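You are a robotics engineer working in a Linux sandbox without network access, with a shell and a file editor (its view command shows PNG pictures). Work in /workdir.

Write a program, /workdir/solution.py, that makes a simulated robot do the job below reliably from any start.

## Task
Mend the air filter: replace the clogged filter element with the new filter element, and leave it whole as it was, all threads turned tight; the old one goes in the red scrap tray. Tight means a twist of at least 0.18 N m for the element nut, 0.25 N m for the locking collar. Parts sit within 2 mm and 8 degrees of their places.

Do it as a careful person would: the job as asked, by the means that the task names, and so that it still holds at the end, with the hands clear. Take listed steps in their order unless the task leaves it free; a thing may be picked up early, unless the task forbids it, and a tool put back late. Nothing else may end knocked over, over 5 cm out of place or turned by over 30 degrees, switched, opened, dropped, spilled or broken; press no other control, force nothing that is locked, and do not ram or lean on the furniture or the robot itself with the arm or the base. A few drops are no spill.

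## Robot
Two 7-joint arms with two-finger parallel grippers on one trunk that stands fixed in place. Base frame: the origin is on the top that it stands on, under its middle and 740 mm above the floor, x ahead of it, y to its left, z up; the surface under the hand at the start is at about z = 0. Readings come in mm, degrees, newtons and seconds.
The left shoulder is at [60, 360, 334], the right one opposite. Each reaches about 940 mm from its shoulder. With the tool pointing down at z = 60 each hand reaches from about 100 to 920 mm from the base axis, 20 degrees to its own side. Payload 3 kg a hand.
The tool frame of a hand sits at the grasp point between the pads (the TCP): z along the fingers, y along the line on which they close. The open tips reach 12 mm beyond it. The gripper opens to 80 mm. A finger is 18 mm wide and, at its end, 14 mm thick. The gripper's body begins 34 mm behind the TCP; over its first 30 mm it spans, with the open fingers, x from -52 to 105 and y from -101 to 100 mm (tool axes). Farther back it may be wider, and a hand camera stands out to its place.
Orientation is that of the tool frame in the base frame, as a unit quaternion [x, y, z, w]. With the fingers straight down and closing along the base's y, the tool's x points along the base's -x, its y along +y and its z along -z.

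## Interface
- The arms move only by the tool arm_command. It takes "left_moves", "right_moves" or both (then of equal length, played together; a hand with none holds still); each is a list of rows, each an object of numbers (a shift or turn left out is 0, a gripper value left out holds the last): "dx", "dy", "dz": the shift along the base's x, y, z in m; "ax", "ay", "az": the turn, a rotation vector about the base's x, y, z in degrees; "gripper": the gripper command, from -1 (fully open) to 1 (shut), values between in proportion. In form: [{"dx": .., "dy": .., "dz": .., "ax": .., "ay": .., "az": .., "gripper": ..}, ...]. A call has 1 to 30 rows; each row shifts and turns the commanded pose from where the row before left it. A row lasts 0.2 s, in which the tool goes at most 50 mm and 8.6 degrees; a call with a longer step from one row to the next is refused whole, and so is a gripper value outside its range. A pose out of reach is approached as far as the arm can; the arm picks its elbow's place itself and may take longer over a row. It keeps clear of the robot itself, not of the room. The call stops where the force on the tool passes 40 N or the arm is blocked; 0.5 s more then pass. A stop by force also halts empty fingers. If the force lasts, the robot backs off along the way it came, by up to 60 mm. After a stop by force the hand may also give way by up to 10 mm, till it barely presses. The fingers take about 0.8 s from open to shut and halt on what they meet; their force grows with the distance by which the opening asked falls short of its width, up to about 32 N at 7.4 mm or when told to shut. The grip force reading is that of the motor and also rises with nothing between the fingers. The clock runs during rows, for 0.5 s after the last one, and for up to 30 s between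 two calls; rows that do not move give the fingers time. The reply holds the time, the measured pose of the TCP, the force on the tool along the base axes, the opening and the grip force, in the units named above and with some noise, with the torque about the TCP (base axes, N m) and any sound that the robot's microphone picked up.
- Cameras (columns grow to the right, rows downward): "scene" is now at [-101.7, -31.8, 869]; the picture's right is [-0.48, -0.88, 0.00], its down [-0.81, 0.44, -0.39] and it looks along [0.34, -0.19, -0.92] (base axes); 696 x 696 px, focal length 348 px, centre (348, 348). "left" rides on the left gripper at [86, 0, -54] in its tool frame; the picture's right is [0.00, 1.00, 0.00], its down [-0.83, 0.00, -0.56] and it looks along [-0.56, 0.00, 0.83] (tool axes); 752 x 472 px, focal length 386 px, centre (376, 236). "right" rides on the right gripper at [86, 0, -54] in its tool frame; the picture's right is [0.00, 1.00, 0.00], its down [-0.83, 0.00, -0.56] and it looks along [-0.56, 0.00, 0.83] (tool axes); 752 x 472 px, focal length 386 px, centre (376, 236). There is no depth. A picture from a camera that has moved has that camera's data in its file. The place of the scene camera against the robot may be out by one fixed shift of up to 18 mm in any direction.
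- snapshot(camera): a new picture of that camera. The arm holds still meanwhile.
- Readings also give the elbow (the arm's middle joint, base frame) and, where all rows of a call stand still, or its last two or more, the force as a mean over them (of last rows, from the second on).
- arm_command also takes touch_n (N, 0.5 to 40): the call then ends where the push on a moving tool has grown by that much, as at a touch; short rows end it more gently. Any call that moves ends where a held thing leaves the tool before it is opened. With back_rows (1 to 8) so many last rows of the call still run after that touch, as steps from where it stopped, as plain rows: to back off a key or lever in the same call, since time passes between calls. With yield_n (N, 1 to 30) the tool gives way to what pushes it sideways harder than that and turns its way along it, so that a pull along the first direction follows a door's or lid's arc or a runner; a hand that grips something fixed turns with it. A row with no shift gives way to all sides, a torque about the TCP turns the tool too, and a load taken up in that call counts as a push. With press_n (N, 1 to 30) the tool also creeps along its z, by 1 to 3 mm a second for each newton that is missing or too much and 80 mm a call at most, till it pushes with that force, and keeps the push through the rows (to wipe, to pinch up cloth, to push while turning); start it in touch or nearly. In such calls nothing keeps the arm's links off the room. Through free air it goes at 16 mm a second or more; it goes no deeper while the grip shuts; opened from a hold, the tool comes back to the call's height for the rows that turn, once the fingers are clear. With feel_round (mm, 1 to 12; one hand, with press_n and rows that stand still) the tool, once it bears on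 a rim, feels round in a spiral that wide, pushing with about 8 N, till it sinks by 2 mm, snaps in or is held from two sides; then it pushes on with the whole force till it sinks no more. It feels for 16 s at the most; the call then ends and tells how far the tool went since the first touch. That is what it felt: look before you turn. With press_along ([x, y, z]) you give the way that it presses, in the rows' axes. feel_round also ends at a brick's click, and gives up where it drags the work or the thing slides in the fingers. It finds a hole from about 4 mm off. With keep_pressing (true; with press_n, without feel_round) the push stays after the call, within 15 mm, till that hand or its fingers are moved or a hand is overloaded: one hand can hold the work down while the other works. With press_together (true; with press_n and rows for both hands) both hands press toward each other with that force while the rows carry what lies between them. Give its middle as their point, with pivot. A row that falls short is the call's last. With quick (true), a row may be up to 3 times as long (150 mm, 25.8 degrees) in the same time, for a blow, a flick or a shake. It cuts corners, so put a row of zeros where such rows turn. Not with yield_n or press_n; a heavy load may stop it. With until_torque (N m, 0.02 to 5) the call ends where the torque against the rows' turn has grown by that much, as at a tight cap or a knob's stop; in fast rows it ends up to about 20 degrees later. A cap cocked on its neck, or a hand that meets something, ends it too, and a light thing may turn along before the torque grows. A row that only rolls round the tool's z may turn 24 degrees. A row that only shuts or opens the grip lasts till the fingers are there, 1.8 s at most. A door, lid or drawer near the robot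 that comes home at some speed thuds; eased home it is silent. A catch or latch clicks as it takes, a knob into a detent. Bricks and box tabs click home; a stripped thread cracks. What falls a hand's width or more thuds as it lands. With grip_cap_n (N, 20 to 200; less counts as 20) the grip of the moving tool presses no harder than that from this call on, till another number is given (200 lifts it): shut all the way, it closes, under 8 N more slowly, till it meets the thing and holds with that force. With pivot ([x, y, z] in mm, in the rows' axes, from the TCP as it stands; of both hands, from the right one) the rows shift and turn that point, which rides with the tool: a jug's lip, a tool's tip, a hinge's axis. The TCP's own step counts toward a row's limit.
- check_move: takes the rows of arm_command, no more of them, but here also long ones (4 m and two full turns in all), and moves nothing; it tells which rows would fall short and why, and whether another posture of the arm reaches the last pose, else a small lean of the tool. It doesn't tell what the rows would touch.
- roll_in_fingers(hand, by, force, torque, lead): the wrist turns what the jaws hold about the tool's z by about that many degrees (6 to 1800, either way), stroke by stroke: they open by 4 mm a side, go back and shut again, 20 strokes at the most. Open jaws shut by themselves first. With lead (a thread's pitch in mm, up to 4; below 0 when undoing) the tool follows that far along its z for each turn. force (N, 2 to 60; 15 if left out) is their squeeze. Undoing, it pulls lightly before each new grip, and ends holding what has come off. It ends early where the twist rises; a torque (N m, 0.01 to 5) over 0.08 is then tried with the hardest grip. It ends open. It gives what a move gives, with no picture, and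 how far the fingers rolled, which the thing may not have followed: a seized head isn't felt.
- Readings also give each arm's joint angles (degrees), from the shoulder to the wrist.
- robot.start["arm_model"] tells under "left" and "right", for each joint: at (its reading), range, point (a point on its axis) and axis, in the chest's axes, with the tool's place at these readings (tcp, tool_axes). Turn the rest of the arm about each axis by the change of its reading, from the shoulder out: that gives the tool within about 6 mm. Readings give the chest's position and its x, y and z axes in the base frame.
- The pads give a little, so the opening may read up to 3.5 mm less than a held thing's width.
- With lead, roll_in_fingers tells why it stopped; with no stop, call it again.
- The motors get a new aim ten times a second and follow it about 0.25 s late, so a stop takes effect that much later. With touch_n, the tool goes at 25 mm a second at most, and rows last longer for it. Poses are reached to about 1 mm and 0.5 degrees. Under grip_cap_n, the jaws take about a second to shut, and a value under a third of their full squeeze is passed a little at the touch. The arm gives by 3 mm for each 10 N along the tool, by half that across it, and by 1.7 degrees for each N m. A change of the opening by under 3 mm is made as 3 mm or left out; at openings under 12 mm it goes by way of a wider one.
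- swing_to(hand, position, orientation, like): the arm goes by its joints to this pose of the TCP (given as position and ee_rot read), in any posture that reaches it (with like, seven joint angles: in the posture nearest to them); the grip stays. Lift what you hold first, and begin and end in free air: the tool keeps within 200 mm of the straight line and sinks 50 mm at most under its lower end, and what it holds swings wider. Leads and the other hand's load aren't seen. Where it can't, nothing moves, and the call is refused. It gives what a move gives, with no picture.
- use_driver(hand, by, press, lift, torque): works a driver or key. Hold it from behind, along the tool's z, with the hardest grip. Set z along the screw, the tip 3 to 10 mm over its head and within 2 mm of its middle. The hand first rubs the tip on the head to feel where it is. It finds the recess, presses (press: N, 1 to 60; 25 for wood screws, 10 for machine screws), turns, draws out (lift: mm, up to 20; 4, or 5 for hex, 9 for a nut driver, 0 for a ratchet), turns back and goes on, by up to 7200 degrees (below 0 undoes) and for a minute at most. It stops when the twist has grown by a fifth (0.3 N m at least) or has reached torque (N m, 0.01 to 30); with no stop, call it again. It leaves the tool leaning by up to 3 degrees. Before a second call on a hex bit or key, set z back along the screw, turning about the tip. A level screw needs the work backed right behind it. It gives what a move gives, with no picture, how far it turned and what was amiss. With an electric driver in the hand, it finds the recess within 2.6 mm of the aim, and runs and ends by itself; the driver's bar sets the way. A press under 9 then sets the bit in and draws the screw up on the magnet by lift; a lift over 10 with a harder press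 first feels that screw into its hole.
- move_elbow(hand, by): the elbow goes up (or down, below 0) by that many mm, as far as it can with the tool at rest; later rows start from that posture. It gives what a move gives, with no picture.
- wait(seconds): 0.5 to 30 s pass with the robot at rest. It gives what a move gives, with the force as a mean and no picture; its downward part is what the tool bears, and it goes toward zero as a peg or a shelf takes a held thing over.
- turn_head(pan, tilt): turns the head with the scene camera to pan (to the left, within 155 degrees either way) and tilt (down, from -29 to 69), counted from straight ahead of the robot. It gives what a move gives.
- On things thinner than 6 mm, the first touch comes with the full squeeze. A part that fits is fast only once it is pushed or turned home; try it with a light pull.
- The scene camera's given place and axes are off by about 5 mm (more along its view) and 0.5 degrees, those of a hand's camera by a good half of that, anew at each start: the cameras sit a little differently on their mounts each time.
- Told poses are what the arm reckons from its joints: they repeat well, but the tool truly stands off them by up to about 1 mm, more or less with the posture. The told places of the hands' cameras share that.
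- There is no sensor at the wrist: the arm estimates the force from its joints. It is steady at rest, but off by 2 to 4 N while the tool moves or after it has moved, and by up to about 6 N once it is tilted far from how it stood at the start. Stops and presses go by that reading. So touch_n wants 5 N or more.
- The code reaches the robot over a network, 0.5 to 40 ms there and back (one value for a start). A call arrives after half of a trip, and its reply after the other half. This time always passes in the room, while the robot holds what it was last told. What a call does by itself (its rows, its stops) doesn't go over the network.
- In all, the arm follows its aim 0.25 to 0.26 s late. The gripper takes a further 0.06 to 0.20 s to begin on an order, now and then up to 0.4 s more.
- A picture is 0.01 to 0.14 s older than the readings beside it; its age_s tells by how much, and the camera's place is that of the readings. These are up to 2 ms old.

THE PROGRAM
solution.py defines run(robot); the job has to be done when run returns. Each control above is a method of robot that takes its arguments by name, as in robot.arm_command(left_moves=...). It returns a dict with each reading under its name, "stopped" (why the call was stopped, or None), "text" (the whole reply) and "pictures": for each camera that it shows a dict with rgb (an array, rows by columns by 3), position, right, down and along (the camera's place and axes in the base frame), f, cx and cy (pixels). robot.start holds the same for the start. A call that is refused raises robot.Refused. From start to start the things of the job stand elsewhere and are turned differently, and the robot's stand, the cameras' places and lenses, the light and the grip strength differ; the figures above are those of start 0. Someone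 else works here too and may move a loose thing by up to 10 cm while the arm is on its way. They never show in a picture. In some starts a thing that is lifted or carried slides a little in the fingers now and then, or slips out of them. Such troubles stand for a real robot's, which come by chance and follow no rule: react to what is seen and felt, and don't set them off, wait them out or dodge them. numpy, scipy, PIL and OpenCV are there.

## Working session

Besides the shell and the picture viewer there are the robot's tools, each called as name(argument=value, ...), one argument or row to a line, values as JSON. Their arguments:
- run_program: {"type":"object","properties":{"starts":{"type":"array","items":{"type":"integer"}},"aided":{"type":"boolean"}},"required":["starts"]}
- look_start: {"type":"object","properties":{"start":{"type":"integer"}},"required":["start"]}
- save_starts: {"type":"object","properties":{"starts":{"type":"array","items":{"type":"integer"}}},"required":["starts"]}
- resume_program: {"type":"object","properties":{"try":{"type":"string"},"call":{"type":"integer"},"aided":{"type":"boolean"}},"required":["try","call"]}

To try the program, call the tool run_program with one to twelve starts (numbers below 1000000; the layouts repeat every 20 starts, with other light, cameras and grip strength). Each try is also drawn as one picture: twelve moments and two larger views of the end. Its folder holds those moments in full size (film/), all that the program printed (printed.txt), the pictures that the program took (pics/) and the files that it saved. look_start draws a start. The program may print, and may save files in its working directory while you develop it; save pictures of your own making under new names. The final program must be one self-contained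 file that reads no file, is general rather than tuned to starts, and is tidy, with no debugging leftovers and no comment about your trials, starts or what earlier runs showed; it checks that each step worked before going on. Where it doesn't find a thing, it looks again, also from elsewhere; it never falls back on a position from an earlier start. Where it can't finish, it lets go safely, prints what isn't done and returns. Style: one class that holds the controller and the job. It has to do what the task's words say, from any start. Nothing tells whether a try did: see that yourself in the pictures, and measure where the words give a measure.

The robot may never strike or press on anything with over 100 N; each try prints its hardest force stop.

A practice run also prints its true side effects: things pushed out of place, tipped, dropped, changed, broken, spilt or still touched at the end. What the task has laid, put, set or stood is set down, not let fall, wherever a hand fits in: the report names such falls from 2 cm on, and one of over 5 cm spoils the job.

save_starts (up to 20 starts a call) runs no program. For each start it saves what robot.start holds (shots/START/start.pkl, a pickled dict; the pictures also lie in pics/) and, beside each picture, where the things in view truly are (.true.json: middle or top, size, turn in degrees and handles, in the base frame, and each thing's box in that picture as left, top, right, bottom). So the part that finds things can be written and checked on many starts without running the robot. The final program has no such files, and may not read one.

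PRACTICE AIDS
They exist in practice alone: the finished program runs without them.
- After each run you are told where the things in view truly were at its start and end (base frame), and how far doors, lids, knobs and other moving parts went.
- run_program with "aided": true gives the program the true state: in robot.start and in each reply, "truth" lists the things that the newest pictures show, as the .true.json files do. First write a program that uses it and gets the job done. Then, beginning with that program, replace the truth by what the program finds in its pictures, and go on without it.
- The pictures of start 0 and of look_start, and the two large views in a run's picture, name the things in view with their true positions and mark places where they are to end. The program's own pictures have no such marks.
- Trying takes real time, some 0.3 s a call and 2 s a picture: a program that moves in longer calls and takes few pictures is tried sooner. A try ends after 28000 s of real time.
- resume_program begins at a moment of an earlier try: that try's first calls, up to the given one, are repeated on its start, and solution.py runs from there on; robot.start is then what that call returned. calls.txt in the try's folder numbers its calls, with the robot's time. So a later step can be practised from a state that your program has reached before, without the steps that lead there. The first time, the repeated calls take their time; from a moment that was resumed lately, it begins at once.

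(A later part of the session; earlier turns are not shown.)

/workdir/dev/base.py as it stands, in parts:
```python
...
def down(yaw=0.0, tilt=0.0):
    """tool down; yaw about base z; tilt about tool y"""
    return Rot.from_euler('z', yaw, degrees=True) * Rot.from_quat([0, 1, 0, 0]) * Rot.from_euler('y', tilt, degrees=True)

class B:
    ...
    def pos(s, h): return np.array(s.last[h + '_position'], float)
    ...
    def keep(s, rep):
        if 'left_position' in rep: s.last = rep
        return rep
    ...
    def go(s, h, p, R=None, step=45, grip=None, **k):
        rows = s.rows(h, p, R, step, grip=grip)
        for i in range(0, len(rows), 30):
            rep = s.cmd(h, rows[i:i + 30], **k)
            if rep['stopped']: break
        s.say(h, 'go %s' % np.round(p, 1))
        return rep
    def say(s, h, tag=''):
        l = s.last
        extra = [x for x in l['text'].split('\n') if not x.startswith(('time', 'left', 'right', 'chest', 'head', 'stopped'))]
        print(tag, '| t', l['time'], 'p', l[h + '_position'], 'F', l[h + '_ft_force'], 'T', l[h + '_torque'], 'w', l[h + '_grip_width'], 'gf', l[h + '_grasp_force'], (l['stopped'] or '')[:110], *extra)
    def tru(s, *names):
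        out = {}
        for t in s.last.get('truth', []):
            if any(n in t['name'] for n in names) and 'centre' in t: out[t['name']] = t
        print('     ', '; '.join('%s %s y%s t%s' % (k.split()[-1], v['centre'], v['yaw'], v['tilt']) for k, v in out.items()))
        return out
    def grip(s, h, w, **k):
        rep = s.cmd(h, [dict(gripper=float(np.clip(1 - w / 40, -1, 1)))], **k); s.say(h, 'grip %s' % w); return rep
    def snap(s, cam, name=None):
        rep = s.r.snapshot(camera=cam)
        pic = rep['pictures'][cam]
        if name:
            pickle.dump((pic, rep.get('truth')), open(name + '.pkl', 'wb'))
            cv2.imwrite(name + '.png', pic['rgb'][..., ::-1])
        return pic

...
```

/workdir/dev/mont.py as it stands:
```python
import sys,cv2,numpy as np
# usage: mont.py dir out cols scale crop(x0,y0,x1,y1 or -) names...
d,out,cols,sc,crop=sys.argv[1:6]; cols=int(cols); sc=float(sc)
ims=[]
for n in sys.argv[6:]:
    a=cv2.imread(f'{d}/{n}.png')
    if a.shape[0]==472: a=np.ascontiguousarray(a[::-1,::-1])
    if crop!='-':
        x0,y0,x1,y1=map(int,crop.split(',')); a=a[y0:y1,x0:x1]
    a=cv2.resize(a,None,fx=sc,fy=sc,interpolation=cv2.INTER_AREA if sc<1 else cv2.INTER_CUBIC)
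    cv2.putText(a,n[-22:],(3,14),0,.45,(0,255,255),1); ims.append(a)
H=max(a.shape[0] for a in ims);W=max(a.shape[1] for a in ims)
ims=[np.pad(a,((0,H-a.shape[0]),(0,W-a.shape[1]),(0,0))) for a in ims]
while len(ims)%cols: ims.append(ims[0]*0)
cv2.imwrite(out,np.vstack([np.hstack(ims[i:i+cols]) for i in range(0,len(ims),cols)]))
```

resume_program(
  try="005_start0",
  call=117,
  aided=true,
)

```text
start 0: the program ran to its end; ended at 226 s after 33 calls; force stops 0; side effects: none; picture: runs/007_start0/film.png
truly, at the start (base frame, mm): new filter element middle [292.0, -195.0, 18.0], turned 57.0 degrees; clear filter bowl middle [280.0, -40.0, 111.0], turned -90.0 degrees; slotted guard middle [280.0, -40.0, 100.0], turned -90.0 degrees; element nut middle [280.0, -40.0, 129.0], turned -90.0 degrees; locking collar middle [280.0, -40.0, 58.0], turned -90.0 degrees; scrap top [184.0, -244.0, 4.0], turned -109.0 degrees; filter leaflet middle [618.0, -143.0, 133.0], turned -92.0 degrees
truly, at the end (base frame, mm): swirl ring middle [280.0, -40.0, 65.0], turned -90.0 degrees; new filter element middle [292.0, -195.0, 18.0], turned 57.0 degrees; element seal middle [280.0, -40.0, 110.0], turned -90.0 degrees; baffle disc middle [280.0, -40.0, 118.0], turned -90.0 degrees; clear filter bowl middle [281.0, 139.0, 55.0], turned -90.0 degrees; slotted guard middle [280.0, 140.0, 44.0], turned -90.0 degrees; element nut middle [280.0, -40.0, 129.0], turned -90.0 degrees; locking collar middle [280.0, 139.0, 9.0], turned -81.0 degrees; clogged filter element middle [280.0, -40.0, 88.0], turned -90.0 degrees; scrap top [184.0, -244.0, 4.0], turned -109.0 degrees; red scrap tray middle [184.0, -244.0, 11.0], turned -109.0 degrees; filter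 leaflet middle [618.0, -143.0, 133.0], turned -92.0 degrees; fleece disc middle [322.0, 345.0, 30.0], turned -90.0 degrees; exhaust ring middle [246.0, 341.0, 20.0], turned -90.0 degrees; ribbed grip middle [398.0, 345.0, 54.0], turned -90.0 degrees
 0.1 
go [ 280 -135  100] | t 222.4 p [282.4, -214.6, 216.1] F [0.4, -1.9, 1.6] T [0.23, 0.04, 0.27] w 80.0 gf 0.3 
go [ 280 -135  150] | t 223.2 p [283.9, -205.0, 209.7] F [-0.9, -3.8, 1.1] T [0.36, -0.05, 0.11] w 80.0 gf 0.1 
go [ 280 -200  300] | t 224.5 p [279.2, -200.9, 299.9] F [-1.2, -2.0, -1.2] T [0.34, -0.21, 0.08] w 80.0 gf 0.1 
go [280 -40 200] | t 226.2 p [279.7, -40.2, 200.0] F [-0.5, -0.9, 0.5] T [0.06, -0.01, -0.02] w 79.7 gf 0.0 
{'name': 'swirl ring', 'centre': [280.0, -40.0, 65.0], 'size': [31.0, 29.0, 9.0], 'yaw': -90.0, 'tilt': 0, 'foot_top_z': [61.0, 70.0]}
{'name': 'new filter element', 'centre': [292.0, -195.0, 18.0], 'size': [24.0, 23.0, 36.0], 'yaw': 57.0, 'tilt': 0, 'foot_top_z': [0.0, 36.0]}
{'name': 'element seal', 'centre': [280.0, -40.0, 110.0], 'size': [24.0, 24.0, 8.0], 'yaw': -90.0, 'tilt': 0, 'foot_top_z': [106.0, 114.0]}
{'name': 'baffle disc', 'centre': [280.0, -40.0, 118.0], 'size': [31.0, 29.0, 8.0], 'yaw': -90.0, 'tilt': 0, 'foot_top_z': [114.0, 122.0]}
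{'name': 'clear filter bowl', 'centre': [281.0, 139.0, 55.0], 'size': [49.0, 49.0, 109.0], 'yaw': -90.0, 'tilt': 0, 'foot_top_z': [0.0, 109.0]}
{'name': 'slotted guard', 'centre': [280.0, 140.0, 44.0], 'size': [50.0, 50.0, 80.0], 'yaw': -90.0, 'tilt': 0, 'foot_top_z': [4.0, 84.0]}
{'name': 'element nut', 'centre': [280.0, -40.0, 129.0], 'size': [26.0, 25.0, 15.0], 'yaw': -90.0, 'tilt': 0, 'foot_top_z': [122.0, 137.0]}
{'name': 'locking collar', 'centre': [280.0, 139.0, 9.0], 'size': [59.0, 59.0, 17.0], 'yaw': -81.0, 'tilt': 0, 'foot_top_z': [0.0, 17.0]}
{'name': 'clogged filter element', 'centre': [280.0, -40.0, 88.0], 'size': [24.0, 23.0, 36.0], 'yaw': -90.0, 'tilt': 0, 'foot_top_z': [70.0, 106.0]}
{'name': 'scrap', 'top': [184.0, -244.0, 4.0], 'size': [94.0, 104.0], 'yaw': -109.0}
{'name': 'red scrap tray', 'centre': [184.0, -244.0, 11.0], 'size': [100.0, 110.0, 22.0], 'yaw': -109.0, 'tilt': 0, 'foot_top_z': [0.0, 22.0]}
{'name': 'filter leaflet', 'centre': [618.0, -143.0, 133.0], 'size': [420.0, 193.0, 265.0], 'yaw': -92.0, 'tilt': 0, 'foot_top_z': [0.0, 265.0]}
{'name': 'fleece disc', 'centre': [322.0, 345.0, 30.0], 'size': [51.0, 51.0, 13.0], 'yaw': -90.0, 'tilt': 0, 'foot_top_z': [23.0, 36.0]}
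{'name': 'exhaust ring', 'centre': [246.0, 341.0, 20.0], 'size': [57.0, 57.0, 8.0], 'yaw': -90.0, 'tilt': 0, 'foot_top_z': [16.0, 24.0]}
{'name': 'ribbed grip', 'centre': [398.0, 345.0, 54.0], 'size': [57.0, 57.0, 76.0], 'yaw': -90.0, 'tilt': 0, 'foot_top_z': [16.0, 92.0]}
```

```bash
cd /workdir; head -42 runs/007_start0/printed.txt | cut -c1-175; python3 dev/mont.py runs/007_start0 pics/a.png 4 0.9 200,0,560,472 r0 r1 r2 r3 r4 l0 l2 l3
```

```text
lower | t 187.4 p [279.5, -38.7, 61.4] F [-2.9, -1.0, 3.0] T [0.36, 0.06, 0.28] w 57.6 gf 31.4 stopped in row 6 (left hand): the force on the tool changed by as much as was as
      collar [280.0, -40.0, 63.0] y-81.0 t0
grip 80 | t 188.6 p [279.5, -38.7, 61.3] F [-2.8, -0.9, 2.3] T [0.38, 0.06, 0.28] w 79.7 gf 0.0 
      collar [280.0, -40.0, 63.0] y-81.0 t0
go [262  10  70] | t 189.5 p [262.5, 10.5, 70.7] F [-2.6, -1.4, 1.5] T [0.09, -0.12, 0.13] w 79.7 gf 0.0 
go [280  60 220] | t 190.8 p [279.6, 60.4, 218.9] F [-2.7, -2.0, 0.4] T [0.07, -0.13, 0.13] w 79.7 gf 0.1 
[49.2, -18.1, 9.2, 146.1, 3.7, 51.9, 10.5]
go [ 280 -200  300] | t 197.2 p [279.4, -200.6, 300.4] F [-0.4, -1.3, 0.5] T [0.16, -0.09, -0.07] w 80.0 gf 0.0 
go [ 280 -240  150] | t 199.1 p [281.0, -220.6, 223.4] F [-1.1, -0.6, 0.8] T [-0.06, -0.15, -0.05] w 80.0 gf 0.0 
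go [280 -40 200] | t 200.0 p [279.2, -40.3, 199.6] F [-1.2, -1.8, 0.3] T [0.24, -0.1, 0.06] w 79.7 gf 0.1 
go [280 -40 152] | t 201.6 p [280.4, -39.6, 152.6] F [-1.8, -0.5, 0.4] T [0.01, -0.21, 0.13] w 79.7 gf 0.2 
grip 0 | t 202.9 p [280.4, -39.6, 152.6] F [-1.8, -0.4, 0.3] T [0.03, -0.23, 0.14] w 37.8 gf 32.0 
go [280.4 -39.6 156.6] | t 203.9 p [281.0, -39.8, 156.0] F [-1.6, -1.3, -0.7] T [0.03, -0.16, 0.03] w 37.8 gf 32.2 
      bowl [281.0, -40.0, 114.0] y-90.0 t0; guard [281.0, -40.0, 104.0] y-90.0 t0; collar [280.0, -40.0, 63.0] y-81.0 t0
go [281.  -39.8 160. ] | t 204.8 p [281.1, -39.7, 160.2] F [-1.8, -1.9, -2.2] T [0.15, -0.17, -0.01] w 37.8 gf 31.4 
      bowl [281.0, -40.0, 118.0] y-90.0 t0; guard [281.0, -40.0, 108.0] y-90.0 t0; collar [280.0, -40.0, 66.0] y-81.0 t0
go [281.1 -39.7 164.2] | t 205.8 p [280.9, -39.6, 164.1] F [-0.1, -2.3, -2.0] T [0.24, -0.01, -0.11] w 37.8 gf 32.6 
      bowl [281.0, -40.0, 122.0] y-90.0 t0; guard [281.0, -40.0, 112.0] y-90.0 t0; collar [280.0, -40.0, 70.0] y-81.0 t0
go [280.9 -39.6 168.1] | t 206.7 p [280.9, -39.6, 168.0] F [-0.2, -1.8, -1.4] T [0.2, 0.07, -0.12] w 37.8 gf 32.0 
      bowl [281.0, -40.0, 126.0] y-90.0 t0; guard [281.0, -40.0, 116.0] y-90.0 t0; collar [280.0, -40.0, 74.0] y-81.0 t0
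go [280 -40 260] | t 211.1 p [280.5, -39.6, 259.1] F [-1.1, -1.1, -2.1] T [0.08, -0.15, -0.06] w 37.8 gf 31.6 
      bowl [281.0, -40.0, 217.0] y-90.0 t0; guard [281.0, -40.0, 207.0] y-90.0 t0; collar [280.0, -40.0, 165.0] y-81.0 t0
go [280 140 260] | t 213.5 p [279.5, 140.4, 260.7] F [-0.6, -1.5, -1.2] T [0.21, -0.18, -0.06] w 37.8 gf 32.2 
      bowl [280.0, 140.0, 219.0] y-90.0 t0; guard [280.0, 140.0, 208.0] y-90.0 t0; collar [279.0, 140.0, 167.0] y-81.0 t0
go [280 140 115] | t 215.6 p [280.3, 139.5, 114.8] F [-1.5, -1.1, 0.6] T [0.18, -0.11, -0.01] w 37.8 gf 32.2 
      bowl [281.0, 139.0, 73.0] y-90.0 t0; guard [280.0, 140.0, 62.0] y-90.0 t0; collar [279.0, 139.0, 21.0] y-81.0 t0
go [280 140  90] | t 218.5 p [280.8, 139.4, 96.6] F [1.1, -1.6, 1.0] T [0.23, 0.08, 0.01] w 37.8 gf 32.2 stopped in row 12 (left hand): the force on the tool changed by as muc
      bowl [281.0, 139.0, 55.0] y-90.0 t0; guard [280.0, 140.0, 44.0] y-90.0 t0; collar [280.0, 139.0, 9.0] y-81.0 t0
grip 80 | t 219.6 p [280.9, 139.5, 96.5] F [1.4, -1.4, 0.8] T [0.25, 0.11, 0.01] w 79.7 gf 0.1 
      bowl [281.0, 139.0, 55.0] y-90.0 t0; guard [280.0, 140.0, 44.0] y-90.0 t0; collar [280.0, 139.0, 9.0] y-81.0 t0
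go [280 140 250] | t 221.7 p [279.4, 140.6, 250.2] F [-0.7, -1.8, 0.0] T [0.17, -0.14, -0.11] w 79.7 gf 0.1 
go [ 280 -135  100] | t 222.4 p [282.4, -214.6, 216.1] F [0.4, -1.9, 1.6] T [0.23, 0.04, 0.27] w 80.0 gf 0.3 
go [ 280 -135  150] | t 223.2 p [283.9, -205.0, 209.7] F [-0.9, -3.8, 1.1] T [0.36, -0.05, 0.11] w 80.0 gf 0.1 
go [ 280 -200  300] | t 224.5 p [279.2, -200.9, 299.9] F [-1.2, -2.0, -1.2] T [0.34, -0.21, 0.08] w 80.0 gf 0.1 
go [280 -40 200] | t 226.2 p [279.7, -40.2, 200.0] F [-0.5, -0.9, 0.5] T [0.06, -0.01, -0.02] w 79.7 gf 0.0 
{'name': 'swirl ring', 'centre': [280.0, -40.0, 65.0], 'size': [31.0, 29.0, 9.0], 'yaw': -90.0, 'tilt': 0, 'foot_top_z': [61.0, 70.0]}
{'name': 'new filter element', 'centre': [292.0, -195.0, 18.0], 'size': [24.0, 23.0, 36.0], 'yaw': 57.0, 'tilt': 0, 'foot_top_z': [0.0, 36.0]}
{'name': 'element seal', 'centre': [280.0, -40.0, 110.0], 'size': [24.0, 24.0, 8.0], 'yaw': -90.0, 'tilt': 0, 'foot_top_z': [106.0, 114.0]}
{'name': 'baffle disc', 'centre': [280.0, -40.0, 118.0], 'size': [31.0, 29.0, 8.0], 'yaw': -90.0, 'tilt': 0, 'foot_top_z': [114.0, 122.0]}
{'name': 'clear filter bowl', 'centre': [281.0, 139.0, 55.0], 'size': [49.0, 49.0, 109.0], 'yaw': -90.0, 'tilt': 0, 'foot_top_z': [0.0, 109.0]}
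{'name': 'slotted guard', 'centre': [280.0, 140.0, 44.0], 'size': [50.0, 50.0, 80.0], 'yaw': -90.0, 'tilt': 0, 'foot_top_z': [4.0, 84.0]}
{'name': 'element nut', 'centre': [280.0, -40.0, 129.0], 'size': [26.0, 25.0, 15.0], 'yaw': -90.0, 'tilt': 0, 'foot_top_z': [122.0, 137.0]}
```

View /workdir/pics/a.png

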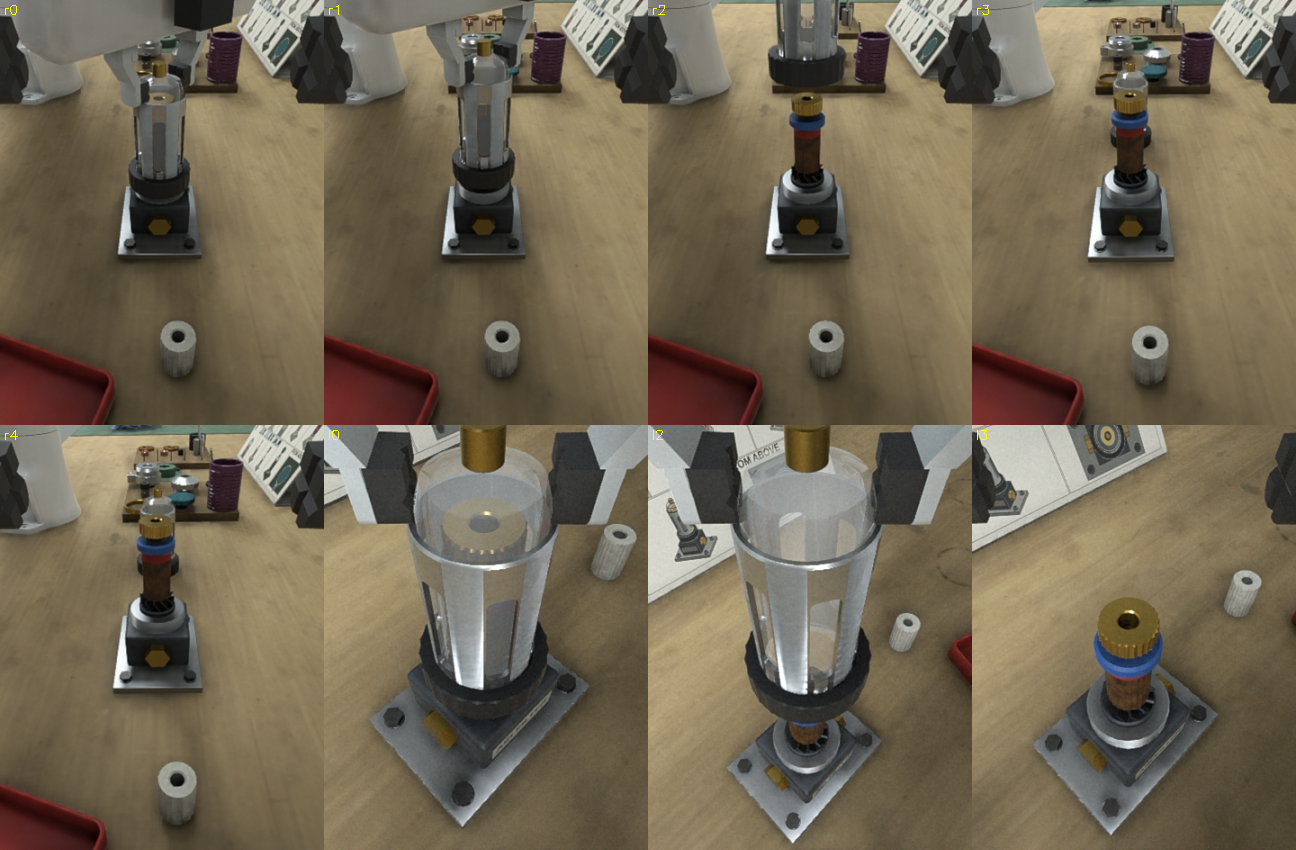

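```bash
cd /workdir; tail -1 runs/007_start0/calls.txt; cat dev/base.py > solution.py; cat >> solution.py <<'EOF'

def run(robot):
    b = B(robot)
    h = 'left'; r = 'right'
    robot.snapshot(camera=h)
    b.go(h, [280, -40, 200], down(-45), grip=-0.1)
    b.go(h, [280, -40, 135], down(-45), step=10)
    b.snap(h, 'nut0')
    for i in range(4):
        rep = b.keep(robot.roll_in_fingers(hand=h, by=-720, force=30, lead=-1.25)); b.say(h, 'roll'); b.tru('nut', 'baffle')
        print(rep[h + '_joint angles'], rep[h + '_ee_rot'])
        if rep[h + '_grasp_force'] > 5: break
    b.snap(h, 'nut1')
EOF
```

```text
150 226.2 s snapshot
```

resume_program(
  try="007_start0",
  call=148,
  aided=true,
)

```text
start 0: the program ran to its end; ended at 382 s after 8 calls; force stops 0; side effects: lf nut is still touched; picture: runs/008_start0/film.png
truly, at the start (base frame, mm): new filter element middle [292.0, -195.0, 18.0], turned 57.0 degrees; clear filter bowl middle [280.0, -40.0, 111.0], turned -90.0 degrees; slotted guard middle [280.0, -40.0, 100.0], turned -90.0 degrees; element nut middle [280.0, -40.0, 129.0], turned -90.0 degrees; locking collar middle [280.0, -40.0, 58.0], turned -90.0 degrees; scrap top [184.0, -244.0, 4.0], turned -109.0 degrees; filter leaflet middle [618.0, -143.0, 133.0], turned -92.0 degrees
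truly, at the end (base frame, mm): swirl ring middle [280.0, -40.0, 66.0], turned -90.0 degrees; new filter element middle [292.0, -195.0, 18.0], turned 57.0 degrees; element seal middle [280.0, -40.0, 110.0], turned -90.0 degrees; baffle disc middle [280.0, -40.0, 118.0], turned -90.0 degrees; clear filter bowl middle [281.0, 139.0, 55.0], turned -90.0 degrees; slotted guard middle [280.0, 140.0, 44.0], turned -90.0 degrees; element nut middle [280.0, -40.0, 140.0], turned -2.0 degrees; locking collar middle [280.0, 139.0, 9.0], turned -81.0 degrees; clogged filter element middle [280.0, -40.0, 88.0], turned -90.0 degrees; scrap top [184.0, -244.0, 4.0], turned -109.0 degrees; red scrap tray middle [184.0, -244.0, 11.0], turned -109.0 degrees; filter leaflet middle [618.0, -143.0, 133.0], turned -92.0 degrees; exhaust ring middle [246.0, 341.0, 20.0], turned -90.0 degrees; fleece disc middle [322.0, 345.0, 30.0], turned -90.0 degrees; ribbed grip middle [398.0, 345.0, 54.0], turned -90.0 degrees
go [280 -40 200] | t 227.4 p [279.7, -40.0, 200.0] F [-0.6, -0.9, 0.5] T [0.07, -0.02, -0.03] w 43.5 gf 0.0 
go [280 -40 135] | t 229.3 p [280.7, -40.1, 134.3] F [-1.1, -1.5, 1.2] T [0.16, -0.18, 0.12] w 43.5 gf 0.1 
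roll | t 289.4 p [279.7, -39.4, 136.5] F [-0.7, -0.2, 1.3] T [0.13, -0.13, -0.04] w 38.7 gf 0.0  fingers rolled: -720.0 strokes: 5
      disc [280.0, -40.0, 118.0] y-90.0 t0; nut [280.0, -40.0, 132.0] y-88.0 t0
[36.8, 5.8, 23.8, 146.0, -5.8, 28.8, 20.9] [0.38, 0.925, 0.003, 0.002]
roll | t 350.1 p [280.2, -39.9, 138.4] F [-0.4, -1.2, -0.9] T [0.13, -0.1, -0.12] w 39.4 gf 0.1  fingers rolled: -720.0 strokes: 5
      disc [280.0, -40.0, 118.0] y-90.0 t0; nut [280.0, -40.0, 134.0] y-84.0 t0
[33.3, 5.9, 27.2, 145.7, -6.9, 29.6, 21.8] [0.379, 0.925, 0.007, 0.002]
roll | t 382.2 p [278.9, -40.0, 144.4] F [-1.6, -1.9, -0.9] T [0.31, -0.2, -0.13] w 24.3 gf 31.9 it has come off its thread and is still held fingers rolled: -440.0 strokes: 3
      disc [280.0, -40.0, 118.0] y-90.0 t0; nut [280.0, -40.0, 140.0] y-2.0 t2
[38.5, 4.8, 22.5, 145.3, -5.3, 31.2, 100.9] [-0.304, 0.953, 0.008, 0.006]
```

```bash
cd /workdir; tail -1 runs/008_start0/calls.txt; cat dev/base.py > solution.py; cat >> solution.py <<'EOF'

def run(robot):
    b = B(robot)
    h = 'left'; r = 'right'
    R = down(-45)
    C = np.array([280, -40.])
    def P(xy, z): return [xy[0], xy[1], z]
    def park(xy, z, name, w=50):
        b.go(h, P(b.pos(h), 190), step=8); b.snap(h, name + '_held'); b.tru(name)
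        b.go(h, P(xy, 190), R); b.go(h, P(xy, z + 8), R, step=30); b.tru(name)
        b.go(h, P(xy, z - 4), R, step=2, touch_n=6); b.tru(name)
        b.grip(h, w); b.tru(name)
        b.go(h, P(xy, z + 40), R); b.snap(h, name + '_parked'); b.go(h, P(xy, 190), R)
    def take(xy, z, name, w=45):
        b.go(h, P(xy, z + 40), R, grip=1 - w / 40); b.snap(h, name + '_pre')
        b.go(h, P(xy, z), R, step=8); b.grip(h, 0); b.snap(h, name + '_grip'); b.tru(name)
    spots = dict(nut=(370, 0), baffle=(370, -60), seal=(370, -120))
    park(spots['nut'], 13, 'nut')
    take(C, 127, 'baffle'); park(spots['baffle'], 13, 'baffle')
    take(C, 119.5, 'seal'); park(spots['seal'], 13.5, 'seal')
    take(C, 103, 'clogged'); park((184, -244), 37, 'clogged')
    b.go(h, P(C, 170), R); b.snap(h, 'stud')
    b.go(h, P((280, -10), 140), down(-90, -20)); b.snap(h, 'stud2')
    b.go(h, P(C, 190), R)
EOF
```

```text
156 382.2 s snapshot
```

resume_program(
  try="008_start0",
  call=156,
  aided=true,
)

```text
start 0: the program ran to its end; ended at 448 s after 59 calls; force stops 2, the hardest at 40 N; side effects: lf clogged was dropped, not set down; picture: runs/009_start0/film.png
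truly, at the start (base frame, mm): new filter element middle [292.0, -195.0, 18.0], turned 57.0 degrees; clear filter bowl middle [280.0, -40.0, 111.0], turned -90.0 degrees; slotted guard middle [280.0, -40.0, 100.0], turned -90.0 degrees; element nut middle [280.0, -40.0, 129.0], turned -90.0 degrees; locking collar middle [280.0, -40.0, 58.0], turned -90.0 degrees; scrap top [184.0, -244.0, 4.0], turned -109.0 degrees; filter leaflet middle [618.0, -143.0, 133.0], turned -92.0 degrees
truly, at the end (base frame, mm): swirl ring middle [279.0, -40.0, 66.0], turned -91.0 degrees; new filter element middle [298.0, -199.0, 18.0], turned 57.0 degrees; element seal middle [370.0, -120.0, 4.0], turned -90.0 degrees; baffle disc middle [370.0, -60.0, 4.0], turned -90.0 degrees; clear filter bowl middle [281.0, 139.0, 55.0], turned -90.0 degrees; slotted guard middle [280.0, 140.0, 44.0], turned -90.0 degrees; element nut middle [368.0, 0.0, 8.0], turned -83.0 degrees; locking collar middle [280.0, 139.0, 9.0], turned -81.0 degrees; clogged filter element middle [253.0, -177.0, 11.0], turned 59.0 degrees; scrap top [184.0, -244.0, 4.0], turned -109.0 degrees; red scrap tray middle [184.0, -244.0, 11.0], turned -109.0 degrees; filter leaflet middle [618.0, -143.0, 133.0], turned -92.0 degrees; fleece disc middle [322.0, 345.0, 30.0], turned -90.0 degrees; exhaust ring middle [246.0, 341.0, 20.0], turned -90.0 degrees; ribbed grip middle [398.0, 345.0, 54.0], turned -90.0 degrees
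370.0, -120.0, 4.0] y-90.0 t0
go [ 370.  -120.    53.5] | t 420.1 p [370.2, -119.5, 53.4] F [-0.2, -1.9, -0.4] T [0.44, -0.01, -0.11] w 49.9 gf 0.0  stops so far: 2, the hardest at 40 N
go [ 370 -120  190] | t 421.4 p [369.3, -119.8, 189.4] F [-2.3, 0.1, -2.8] T [0.2, -0.37, -0.39] w 49.9 gf 0.1  stops so far: 2, the hardest at 40 N
go [280. -40. 143.] | t 422.6 p [280.7, -40.5, 143.1] F [-1.5, -0.9, -0.3] T [0.3, -0.34, 0.0] w 45.1 gf 0.0  stops so far: 2, the hardest at 40 N
go [280. -40. 103.] | t 424.4 p [280.1, -39.8, 103.1] F [-0.2, -1.3, 1.7] T [0.13, 0.06, 0.08] w 45.1 gf 0.2  stops so far: 2, the hardest at 40 N
grip 0 | t 425.3 p [280.0, -39.8, 103.1] F [-0.1, -1.4, 1.9] T [0.13, 0.06, 0.07] w 23.0 gf 31.5  stops so far: 2, the hardest at 40 N
      element [279.0, -39.0, 88.0] y-93.0 t0
go [280.  -39.8 190. ] | t 428.0 p [279.7, -40.4, 190.1] F [-2.2, -1.4, -0.5] T [0.21, -0.14, -0.1] w 23.0 gf 32.0  stops so far: 2, the hardest at 40 N
      element [279.0, -40.0, 175.0] y-93.0 t1
go [ 184 -244  190] | t 428.8 p [273.5, -53.6, 189.8] F [-0.8, -1.8, 0.5] T [0.29, -0.04, 0.01] w 23.0 gf 32.1  stops so far: 2, the hardest at 40 N
go [ 184 -244   45] | t 432.9 p [255.3, -94.1, 159.5] F [-1.2, -1.3, 0.0] T [0.16, -0.13, 0.05] w 23.0 gf 32.5  stops so far: 2, the hardest at 40 N
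      element [255.0, -94.0, 145.0] y-93.0 t1
go [ 184 -244   33] | t 440.8 p [267.3, -103.4, 141.7] F [-1.5, -1.4, -0.3] T [0.26, -0.04, -0.07] w 23.0 gf 32.1  stops so far: 2, the hardest at 40 N
      element [267.0, -104.0, 127.0] y-88.0 t3
grip 50 | t 441.9 p [267.3, -103.4, 141.7] F [-1.6, -1.4, -0.1] T [0.24, -0.04, -0.06] w 50.2 gf 0.0  heard: thud, thud stops so far: 2, the hardest at 40 N
      element [253.0, -176.0, 12.0] y59.0 t90
go [ 184 -244   77] | t 442.6 p [268.4, -103.5, 141.3] F [-1.4, -1.4, -0.5] T [0.27, -0.03, -0.05] w 50.2 gf 0.1  stops so far: 2, the hardest at 40 N
go [ 184 -244  190] | t 443.4 p [268.4, -103.5, 141.3] F [-1.4, -1.4, -0.5] T [0.29, -0.05, -0.04] w 50.2 gf 0.0  stops so far: 2, the hardest at 40 N
go [280. -40. 170.] | t 444.3 p [279.5, -39.6, 169.6] F [-1.6, -2.4, 0.0] T [0.43, -0.31, -0.28] w 50.2 gf 0.0  stops so far: 2, the hardest at 40 N
go [280 -10 140] | t 446.3 p [280.9, -10.8, 140.5] F [-2.0, -2.8, 0.6] T [0.39, -0.33, 0.23] w 50.2 gf 0.0  stops so far: 2, the hardest at 40 N
go [280. -40. 190.] | t 448.3 p [279.9, -39.9, 190.5] F [-1.5, -1.5, -0.8] T [0.27, -0.05, -0.15] w 50.2 gf 0.0  stops so far: 2, the hardest at 40 N
```

```bash
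cd /workdir; head -52 runs/009_start0/printed.txt | sed -E 's/stops so far.*//; s/ T \[[^]]*\]//' | cut -c1-150; python3 dev/mont.py runs/009_start0 pics/a.png 5 0.8 230,0,530,300 nut_held nut_parked baffle_pre baffle_grip baffle_held baffle_parked seal_pre seal_grip seal_held seal_parked clogged_pre clogged_grip clogged_held stud stud2
```

```text
go [278.6 -40.  190. ] | t 383.9 p [278.9, -40.5, 190.7] F [-1.4, -1.7, -2.1] w 24.3 gf 31.9 
      nut [279.0, -40.0, 186.0] y-2.0 t2
go [370   0 190] | t 386.7 p [370.4, 0.0, 188.9] F [-1.8, -2.0, -1.0] w 24.3 gf 31.8 
go [370   0  21] | t 388.4 p [369.2, -0.3, 21.6] F [-3.2, -3.6, 1.1] w 24.3 gf 31.9 
      nut [370.0, -1.0, 17.0] y-83.0 t1
go [370   0   9] | t 389.6 p [369.8, 0.3, 20.4] F [-1.9, -2.0, 0.1] w 24.3 gf 31.9 stopped in row 4 (left hand): the force on the tool passed its limi
      nut [370.0, 0.0, 16.0] y-83.0 t2
grip 50 | t 390.1 p [370.1, 1.5, 19.7] F [-1.0, -1.8, 0.4] w 34.2 gf 0.2 stopped in row 1 (left hand): the force on the tool passed its limit at 40 N 
      nut [368.0, 0.0, 8.0] y-84.0 t0
go [370   0  53] | t 391.3 p [370.1, -0.1, 53.2] F [-1.4, -2.4, -1.0] w 24.3 gf 0.0  
go [370   0 190] | t 392.7 p [369.9, -0.0, 189.8] F [-1.6, -1.0, -0.9] w 24.3 gf 0.1  
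go [280. -40. 167.] | t 393.8 p [280.0, -40.2, 167.2] F [-0.1, -1.2, 0.3] w 45.4 gf 0.1  
go [280. -40. 127.] | t 395.6 p [280.0, -40.1, 126.7] F [-0.9, -1.2, 0.8] w 45.4 gf 0.1  
grip 0 | t 396.7 p [280.0, -40.1, 126.9] F [-0.8, -1.0, 1.1] w 29.4 gf 32.0  
      disc [279.0, -40.0, 118.0] y-90.0 t0
go [280.  -40.1 190. ] | t 398.9 p [279.8, -40.4, 190.4] F [-0.8, -2.1, -1.2] w 29.4 gf 32.1  
      disc [279.0, -40.0, 182.0] y-90.0 t0
go [370 -60 190] | t 400.2 p [370.7, -59.0, 190.1] F [-1.5, -1.4, 0.1] w 29.4 gf 32.6  
go [370 -60  21] | t 401.9 p [369.7, -61.1, 20.5] F [0.2, -0.9, 1.0] w 29.4 gf 32.1  
      disc [369.0, -61.0, 12.0] y-90.0 t1
go [370 -60   9] | t 403.8 p [369.9, -60.1, 12.6] F [-1.0, -1.8, 0.7] w 29.4 gf 32.1 stopped in row 6 (left hand): the force on the tool changed by as
      disc [370.0, -60.0, 4.0] y-90.0 t0
grip 50 | t 404.7 p [369.9, -60.1, 12.5] F [-1.1, -1.7, 0.3] w 49.6 gf 0.2  
      disc [370.0, -60.0, 4.0] y-90.0 t0
go [370 -60  53] | t 405.5 p [370.2, -60.2, 53.6] F [-1.0, -1.8, -0.4] w 49.6 gf 0.1  
go [370 -60 190] | t 406.9 p [370.0, -59.2, 189.9] F [-0.2, -2.4, -1.4] w 49.6 gf 0.1  
go [280.  -40.  159.5] | t 408.0 p [279.8, -40.1, 158.8] F [-0.8, -2.3, 0.9] w 44.5 gf 0.1  
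go [280.  -40.  119.5] | t 409.6 p [280.0, -40.4, 119.2] F [-1.1, -1.7, -0.6] w 44.5 gf 0.1  
grip 0 | t 410.7 p [280.0, -40.5, 119.7] F [-1.3, -1.5, -0.2] w 23.0 gf 32.1  
      seal [279.0, -40.0, 110.0] y-90.0 t0
go [280.  -40.5 190. ] | t 413.0 p [279.9, -40.0, 190.2] F [-0.6, -1.6, -0.3] w 23.0 gf 31.8  
      seal [279.0, -39.0, 181.0] y-90.0 t0
go [ 370 -120  190] | t 414.6 p [369.6, -119.8, 189.5] F [-4.1, 0.0, 0.6] w 23.0 gf 31.7  
go [ 370.  -120.    21.5] | t 416.3 p [370.5, -120.4, 21.9] F [-1.4, -2.7, 0.0] w 23.0 gf 32.1  
      seal [370.0, -120.0, 13.0] y-90.0 t0
go [ 370.  -120.     9.5] | t 418.3 p [370.2, -120.1, 13.5] F [-0.7, -1.3, 1.3] w 23.0 gf 32.0 stopped in row 7 (left hand): the force on the tool cha
      seal [370.0, -120.0, 4.0] y-90.0 t0
grip 50 | t 419.4 p [370.2, -120.1, 13.4] F [-0.6, -1.5, 0.9] w 49.9 gf 0.1  
      seal [370.0, -120.0, 4.0] y-90.0 t0
go [ 370.  -120.    53.5] | t 420.1 p [370.2, -119.5, 53.4] F [-0.2, -1.9, -0.4] w 49.9 gf 0.0  
go [ 370 -120  190] | t 421.4 p [369.3, -119.8, 189.4] F [-2.3, 0.1, -2.8] w 49.9 gf 0.1  
go [280. -40. 143.] | t 422.6 p [280.7, -40.5, 143.1] F [-1.5, -0.9, -0.3] w 45.1 gf 0.0  
go [280. -40. 103.] | t 424.4 p [280.1, -39.8, 103.1] F [-0.2, -1.3, 1.7] w 45.1 gf 0.2  
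grip 0 | t 425.3 p [280.0, -39.8, 103.1] F [-0.1, -1.4, 1.9] w 23.0 gf 31.5  
      element [279.0, -39.0, 88.0] y-93.0 t0
go [280.  -39.8 190. ] | t 428.0 p [279.7, -40.4, 190.1] F [-2.2, -1.4, -0.5] w 23.0 gf 32.0  
      element [279.0, -40.0, 175.0] y-93.0 t1
go [ 184 -244  190] | t 428.8 p [273.5, -53.6, 189.8] F [-0.8, -1.8, 0.5] w 23.0 gf 32.1  
go [ 184 -244   45] | t 432.9 p [255.3, -94.1, 159.5] F [-1.2, -1.3, 0.0] w 23.0 gf 32.5  
      element [255.0, -94.0, 145.0] y-93.0 t1
go [ 184 -244   33] | t 440.8 p [267.3, -103.4, 141.7] F [-1.5, -1.4, -0.3] w 23.0 gf 32.1  
      element [267.0, -104.0, 127.0] y-88.0 t3
```

View /workdir/pics/a.png

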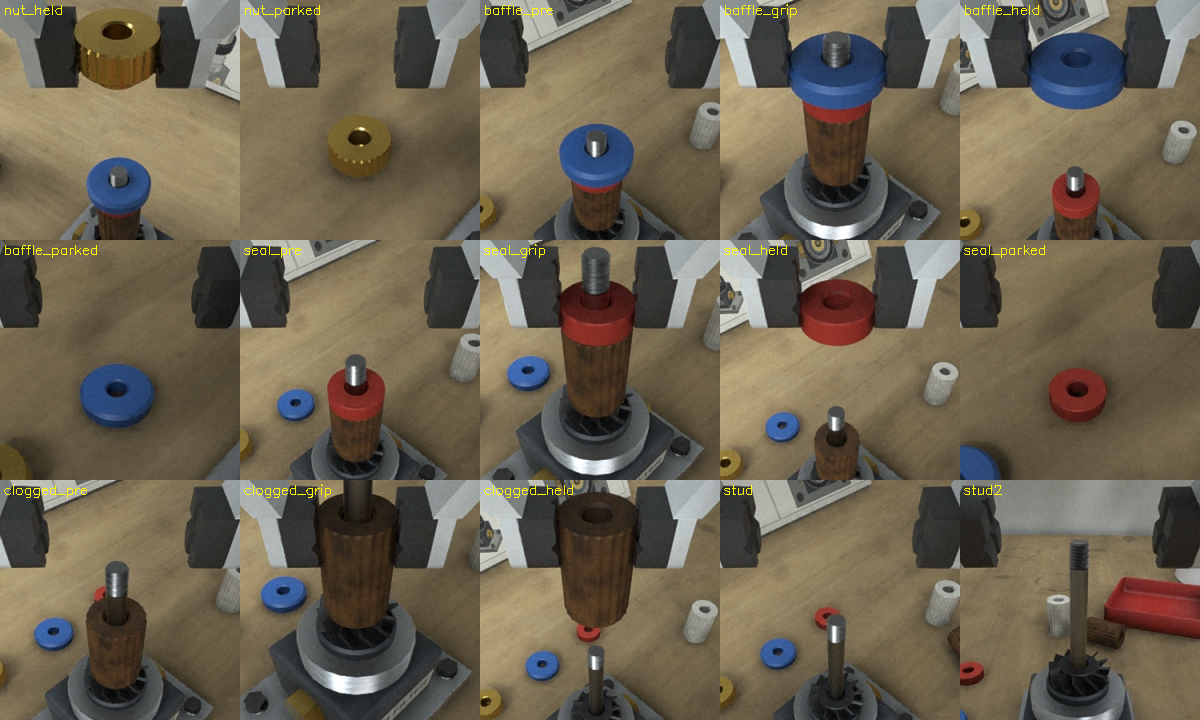

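```bash
cd /workdir; grep -n "42[3-9]\.\|43[0-3]\." runs/009_start0/calls.txt | paste -s; sed -i "s/extra = \[x for x in l\['text'\].split('\\\\n') if not x.startswith((/extra = [x for x in l['text'].split('\\\\n') if not x.startswith(('stops so', /" dev/base.py; grep -n "extra =" dev/base.py; cat dev/base.py > solution.py; cat >> solution.py <<'EOF'

def run(robot):
    b = B(robot)
    h = 'left'; r = 'right'
    R = down(-45)
    C = np.array([280, -40.])
    def P(xy, z): return [xy[0], xy[1], z]
    rows = b.rows(h, (184, -244, 190), R)
    print(robot.check_move(left_moves=rows))
    b.go(r, [400, -450, 400], down(0))
    print(robot.check_move(left_moves=rows)['text'])
    def fit(ztop, zseat, name, offs):
        for o in offs:
            b.go(h, P(C + o, ztop + 6), R)
            b.go(h, P(C + o, ztop + 4), R)
            b.go(h, P(C + o, max(zseat, ztop - 6)), R, step=1.5, touch_n=6); b.tru(name)
            b.go(h, P(C + o, ztop + 6), R)
        b.go(h, P(C, ztop + 4), R)
        b.go(h, P(C, zseat - 3), R, step=3, touch_n=6); b.tru(name)
        b.grip(h, 45); b.tru(name); b.go(h, P(C, 190), R)
    def take(xy, z, name, w=45):
        b.go(h, P(xy, 190), R)
        b.go(h, P(xy, z + 40), R, grip=1 - w / 40)
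        b.go(h, P(xy, z), R, step=8); b.grip(h, 0); b.tru(name); b.go(h, P(xy, 190), R)
    offs = [np.array([x, 0]) for x in (-2.5, -1.5, 1.5, 2.5)]
    fit(162, 103, 'clogged', offs)
    take((370.2, -120.1), 13.5, 'seal'); fit(142, 119.5, 'seal', offs)
    take((369.9, -60.1), 13, 'baffle'); fit(142, 127, 'baffle', offs)
    R = down(-125)
    take((368.5, 0), 14, 'nut')
    R = down(-45)
    b.go(h, P(C, 150), R)
    b.go(h, P(C, 132), R, step=1.5, touch_n=6); b.tru('nut'); b.snap(h, 'nut_on')
EOF
```

```text
196:196 424.4 s arm_command	197:197 425.3 s arm_command	198:198 425.3 s snapshot	199:199 428.0 s arm_command	200:200 428.1 s snapshot	201:201 428.8 s arm_command	202:202 432.9 s arm_command	203:203 433.8 s arm_command
35:        extra = [x for x in l['text'].split('\n') if not x.startswith(('stops so', 'time', 'left', 'right', 'chest', 'head', 'stopped'))]
```

resume_program(
  try="009_start0",
  call=200,
  aided=true,
)

```text
start 0: the program ran to its end; ended at 525 s after 81 calls; force stops 2, the hardest at 40 N; side effects: lf nut is still touched; picture: runs/010_start0/film.png
truly, at the start (base frame, mm): new filter element middle [292.0, -195.0, 18.0], turned 57.0 degrees; clear filter bowl middle [280.0, -40.0, 111.0], turned -90.0 degrees; slotted guard middle [280.0, -40.0, 100.0], turned -90.0 degrees; element nut middle [280.0, -40.0, 129.0], turned -90.0 degrees; locking collar middle [280.0, -40.0, 58.0], turned -90.0 degrees; scrap top [184.0, -244.0, 4.0], turned -109.0 degrees; filter leaflet middle [618.0, -143.0, 133.0], turned -92.0 degrees
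truly, at the end (base frame, mm): swirl ring middle [280.0, -40.0, 65.0], turned -91.0 degrees; new filter element middle [292.0, -195.0, 18.0], turned 57.0 degrees; element seal middle [280.0, -40.0, 110.0], turned -86.0 degrees; baffle disc middle [280.0, -40.0, 118.0], turned -89.0 degrees; clear filter bowl middle [281.0, 139.0, 55.0], turned -90.0 degrees; slotted guard middle [280.0, 140.0, 44.0], turned -90.0 degrees; element nut middle [280.0, -40.0, 135.0], turned -6.0 degrees; locking collar middle [280.0, 139.0, 9.0], turned -81.0 degrees; clogged filter element middle [279.0, -39.0, 88.0], turned -99.0 degrees; scrap top [184.0, -244.0, 4.0], turned -109.0 degrees; red scrap tray middle [184.0, -244.0, 11.0], turned -109.0 degrees; filter leaflet middle [618.0, -143.0, 133.0], turned -92.0 degrees; exhaust ring middle [246.0, 341.0, 20.0], turned -90.0 degrees; fleece disc middle [322.0, 345.0, 30.0], turned -90.0 degrees; ribbed grip middle [398.0, 345.0, 54.0], turned -90.0 degrees
.14, 0.04] w 29.4 gf 32.2 stopped in row 7 (left hand): the force on the tool changed by as much as was asked; the commanded pose now li
      disc [281.0, -40.0, 130.0] y-90.0 t0
go [281.5 -40.  148. ] | t 502.5 p [281.7, -39.9, 148.2] F [-0.8, -0.8, -0.2] T [0.18, -0.07, -0.03] w 29.4 gf 32.4 
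go [282.5 -40.  148. ] | t 503.2 p [282.5, -40.7, 148.3] F [-0.9, -2.0, 0.1] T [0.26, -0.09, -0.02] w 29.4 gf 32.0 
go [282.5 -40.  146. ] | t 504.0 p [282.9, -39.5, 145.9] F [-1.3, -2.8, -0.1] T [0.32, -0.15, 0.06] w 29.4 gf 31.9 
go [282.5 -40.  136. ] | t 505.5 p [282.7, -40.0, 141.2] F [-1.3, -2.2, 1.6] T [0.22, -0.1, 0.07] w 29.4 gf 32.1 stopped in row 5 (left hand): the force on the tool changed by as much as was asked; the commanded pose now li
      disc [283.0, -40.0, 132.0] y-90.0 t1
go [282.5 -40.  148. ] | t 506.2 p [282.2, -39.7, 148.4] F [-0.2, -1.1, -0.8] T [0.06, 0.02, -0.05] w 29.4 gf 32.2 
go [280. -40. 146.] | t 506.9 p [280.2, -40.4, 146.0] F [0.1, -2.0, 0.4] T [0.24, -0.02, 0.04] w 29.4 gf 31.7 
go [280. -40. 124.] | t 509.1 p [280.1, -40.5, 127.3] F [-1.1, -2.0, 1.5] T [0.32, 0.01, 0.18] w 29.4 gf 32.0 stopped in row 8 (left hand): the force on the tool changed by as much as was asked; the commanded pose now li
      disc [280.0, -41.0, 118.0] y-89.0 t1
grip 45 | t 510.1 p [280.1, -40.5, 127.3] F [-1.1, -1.9, 1.2] T [0.33, 0.02, 0.18] w 45.4 gf 0.1 
      disc [280.0, -40.0, 118.0] y-89.0 t0
go [280. -40. 190.] | t 511.0 p [279.6, -39.4, 190.0] F [-1.3, -1.5, -0.2] T [0.13, -0.06, -0.01] w 45.4 gf 0.0 
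go [368.5   0.  190. ] | t 513.5 p [368.3, -0.5, 189.9] F [-1.4, -1.6, -0.1] T [0.29, -0.22, -0.04] w 45.4 gf 0.0 
go [368.5   0.   54. ] | t 514.8 p [368.3, -0.1, 54.5] F [0.0, -1.3, 1.2] T [0.27, -0.12, 0.06] w 45.4 gf 0.1 
go [368.5   0.   14. ] | t 516.5 p [368.3, 0.1, 12.9] F [-0.9, -1.9, 0.0] T [0.36, 0.0, -0.03] w 45.4 gf 0.1 
grip 0 | t 518.4 p [368.1, -0.0, 13.1] F [-0.6, -1.2, 0.1] T [0.3, 0.02, -0.02] w 24.6 gf 32.2 
      nut [368.0, 0.0, 8.0] y-83.0 t0
go [368.5   0.  190. ] | t 519.7 p [368.8, 0.4, 190.0] F [-0.8, -1.6, -1.4] T [0.19, -0.08, -0.08] w 24.6 gf 32.0 
go [280. -40. 150.] | t 522.3 p [280.2, -40.0, 150.3] F [0.0, -2.9, -0.5] T [0.34, -0.06, -0.01] w 24.6 gf 31.9 
go [280. -40. 132.] | t 524.6 p [280.2, -39.8, 140.5] F [0.0, -1.6, 1.3] T [0.11, -0.1, 0.01] w 24.3 gf 31.8 stopped in row 9 (left hand): the force on the tool changed by as much as was asked; the commanded pose now li
      nut [280.0, -40.0, 135.0] y-6.0 t0
```

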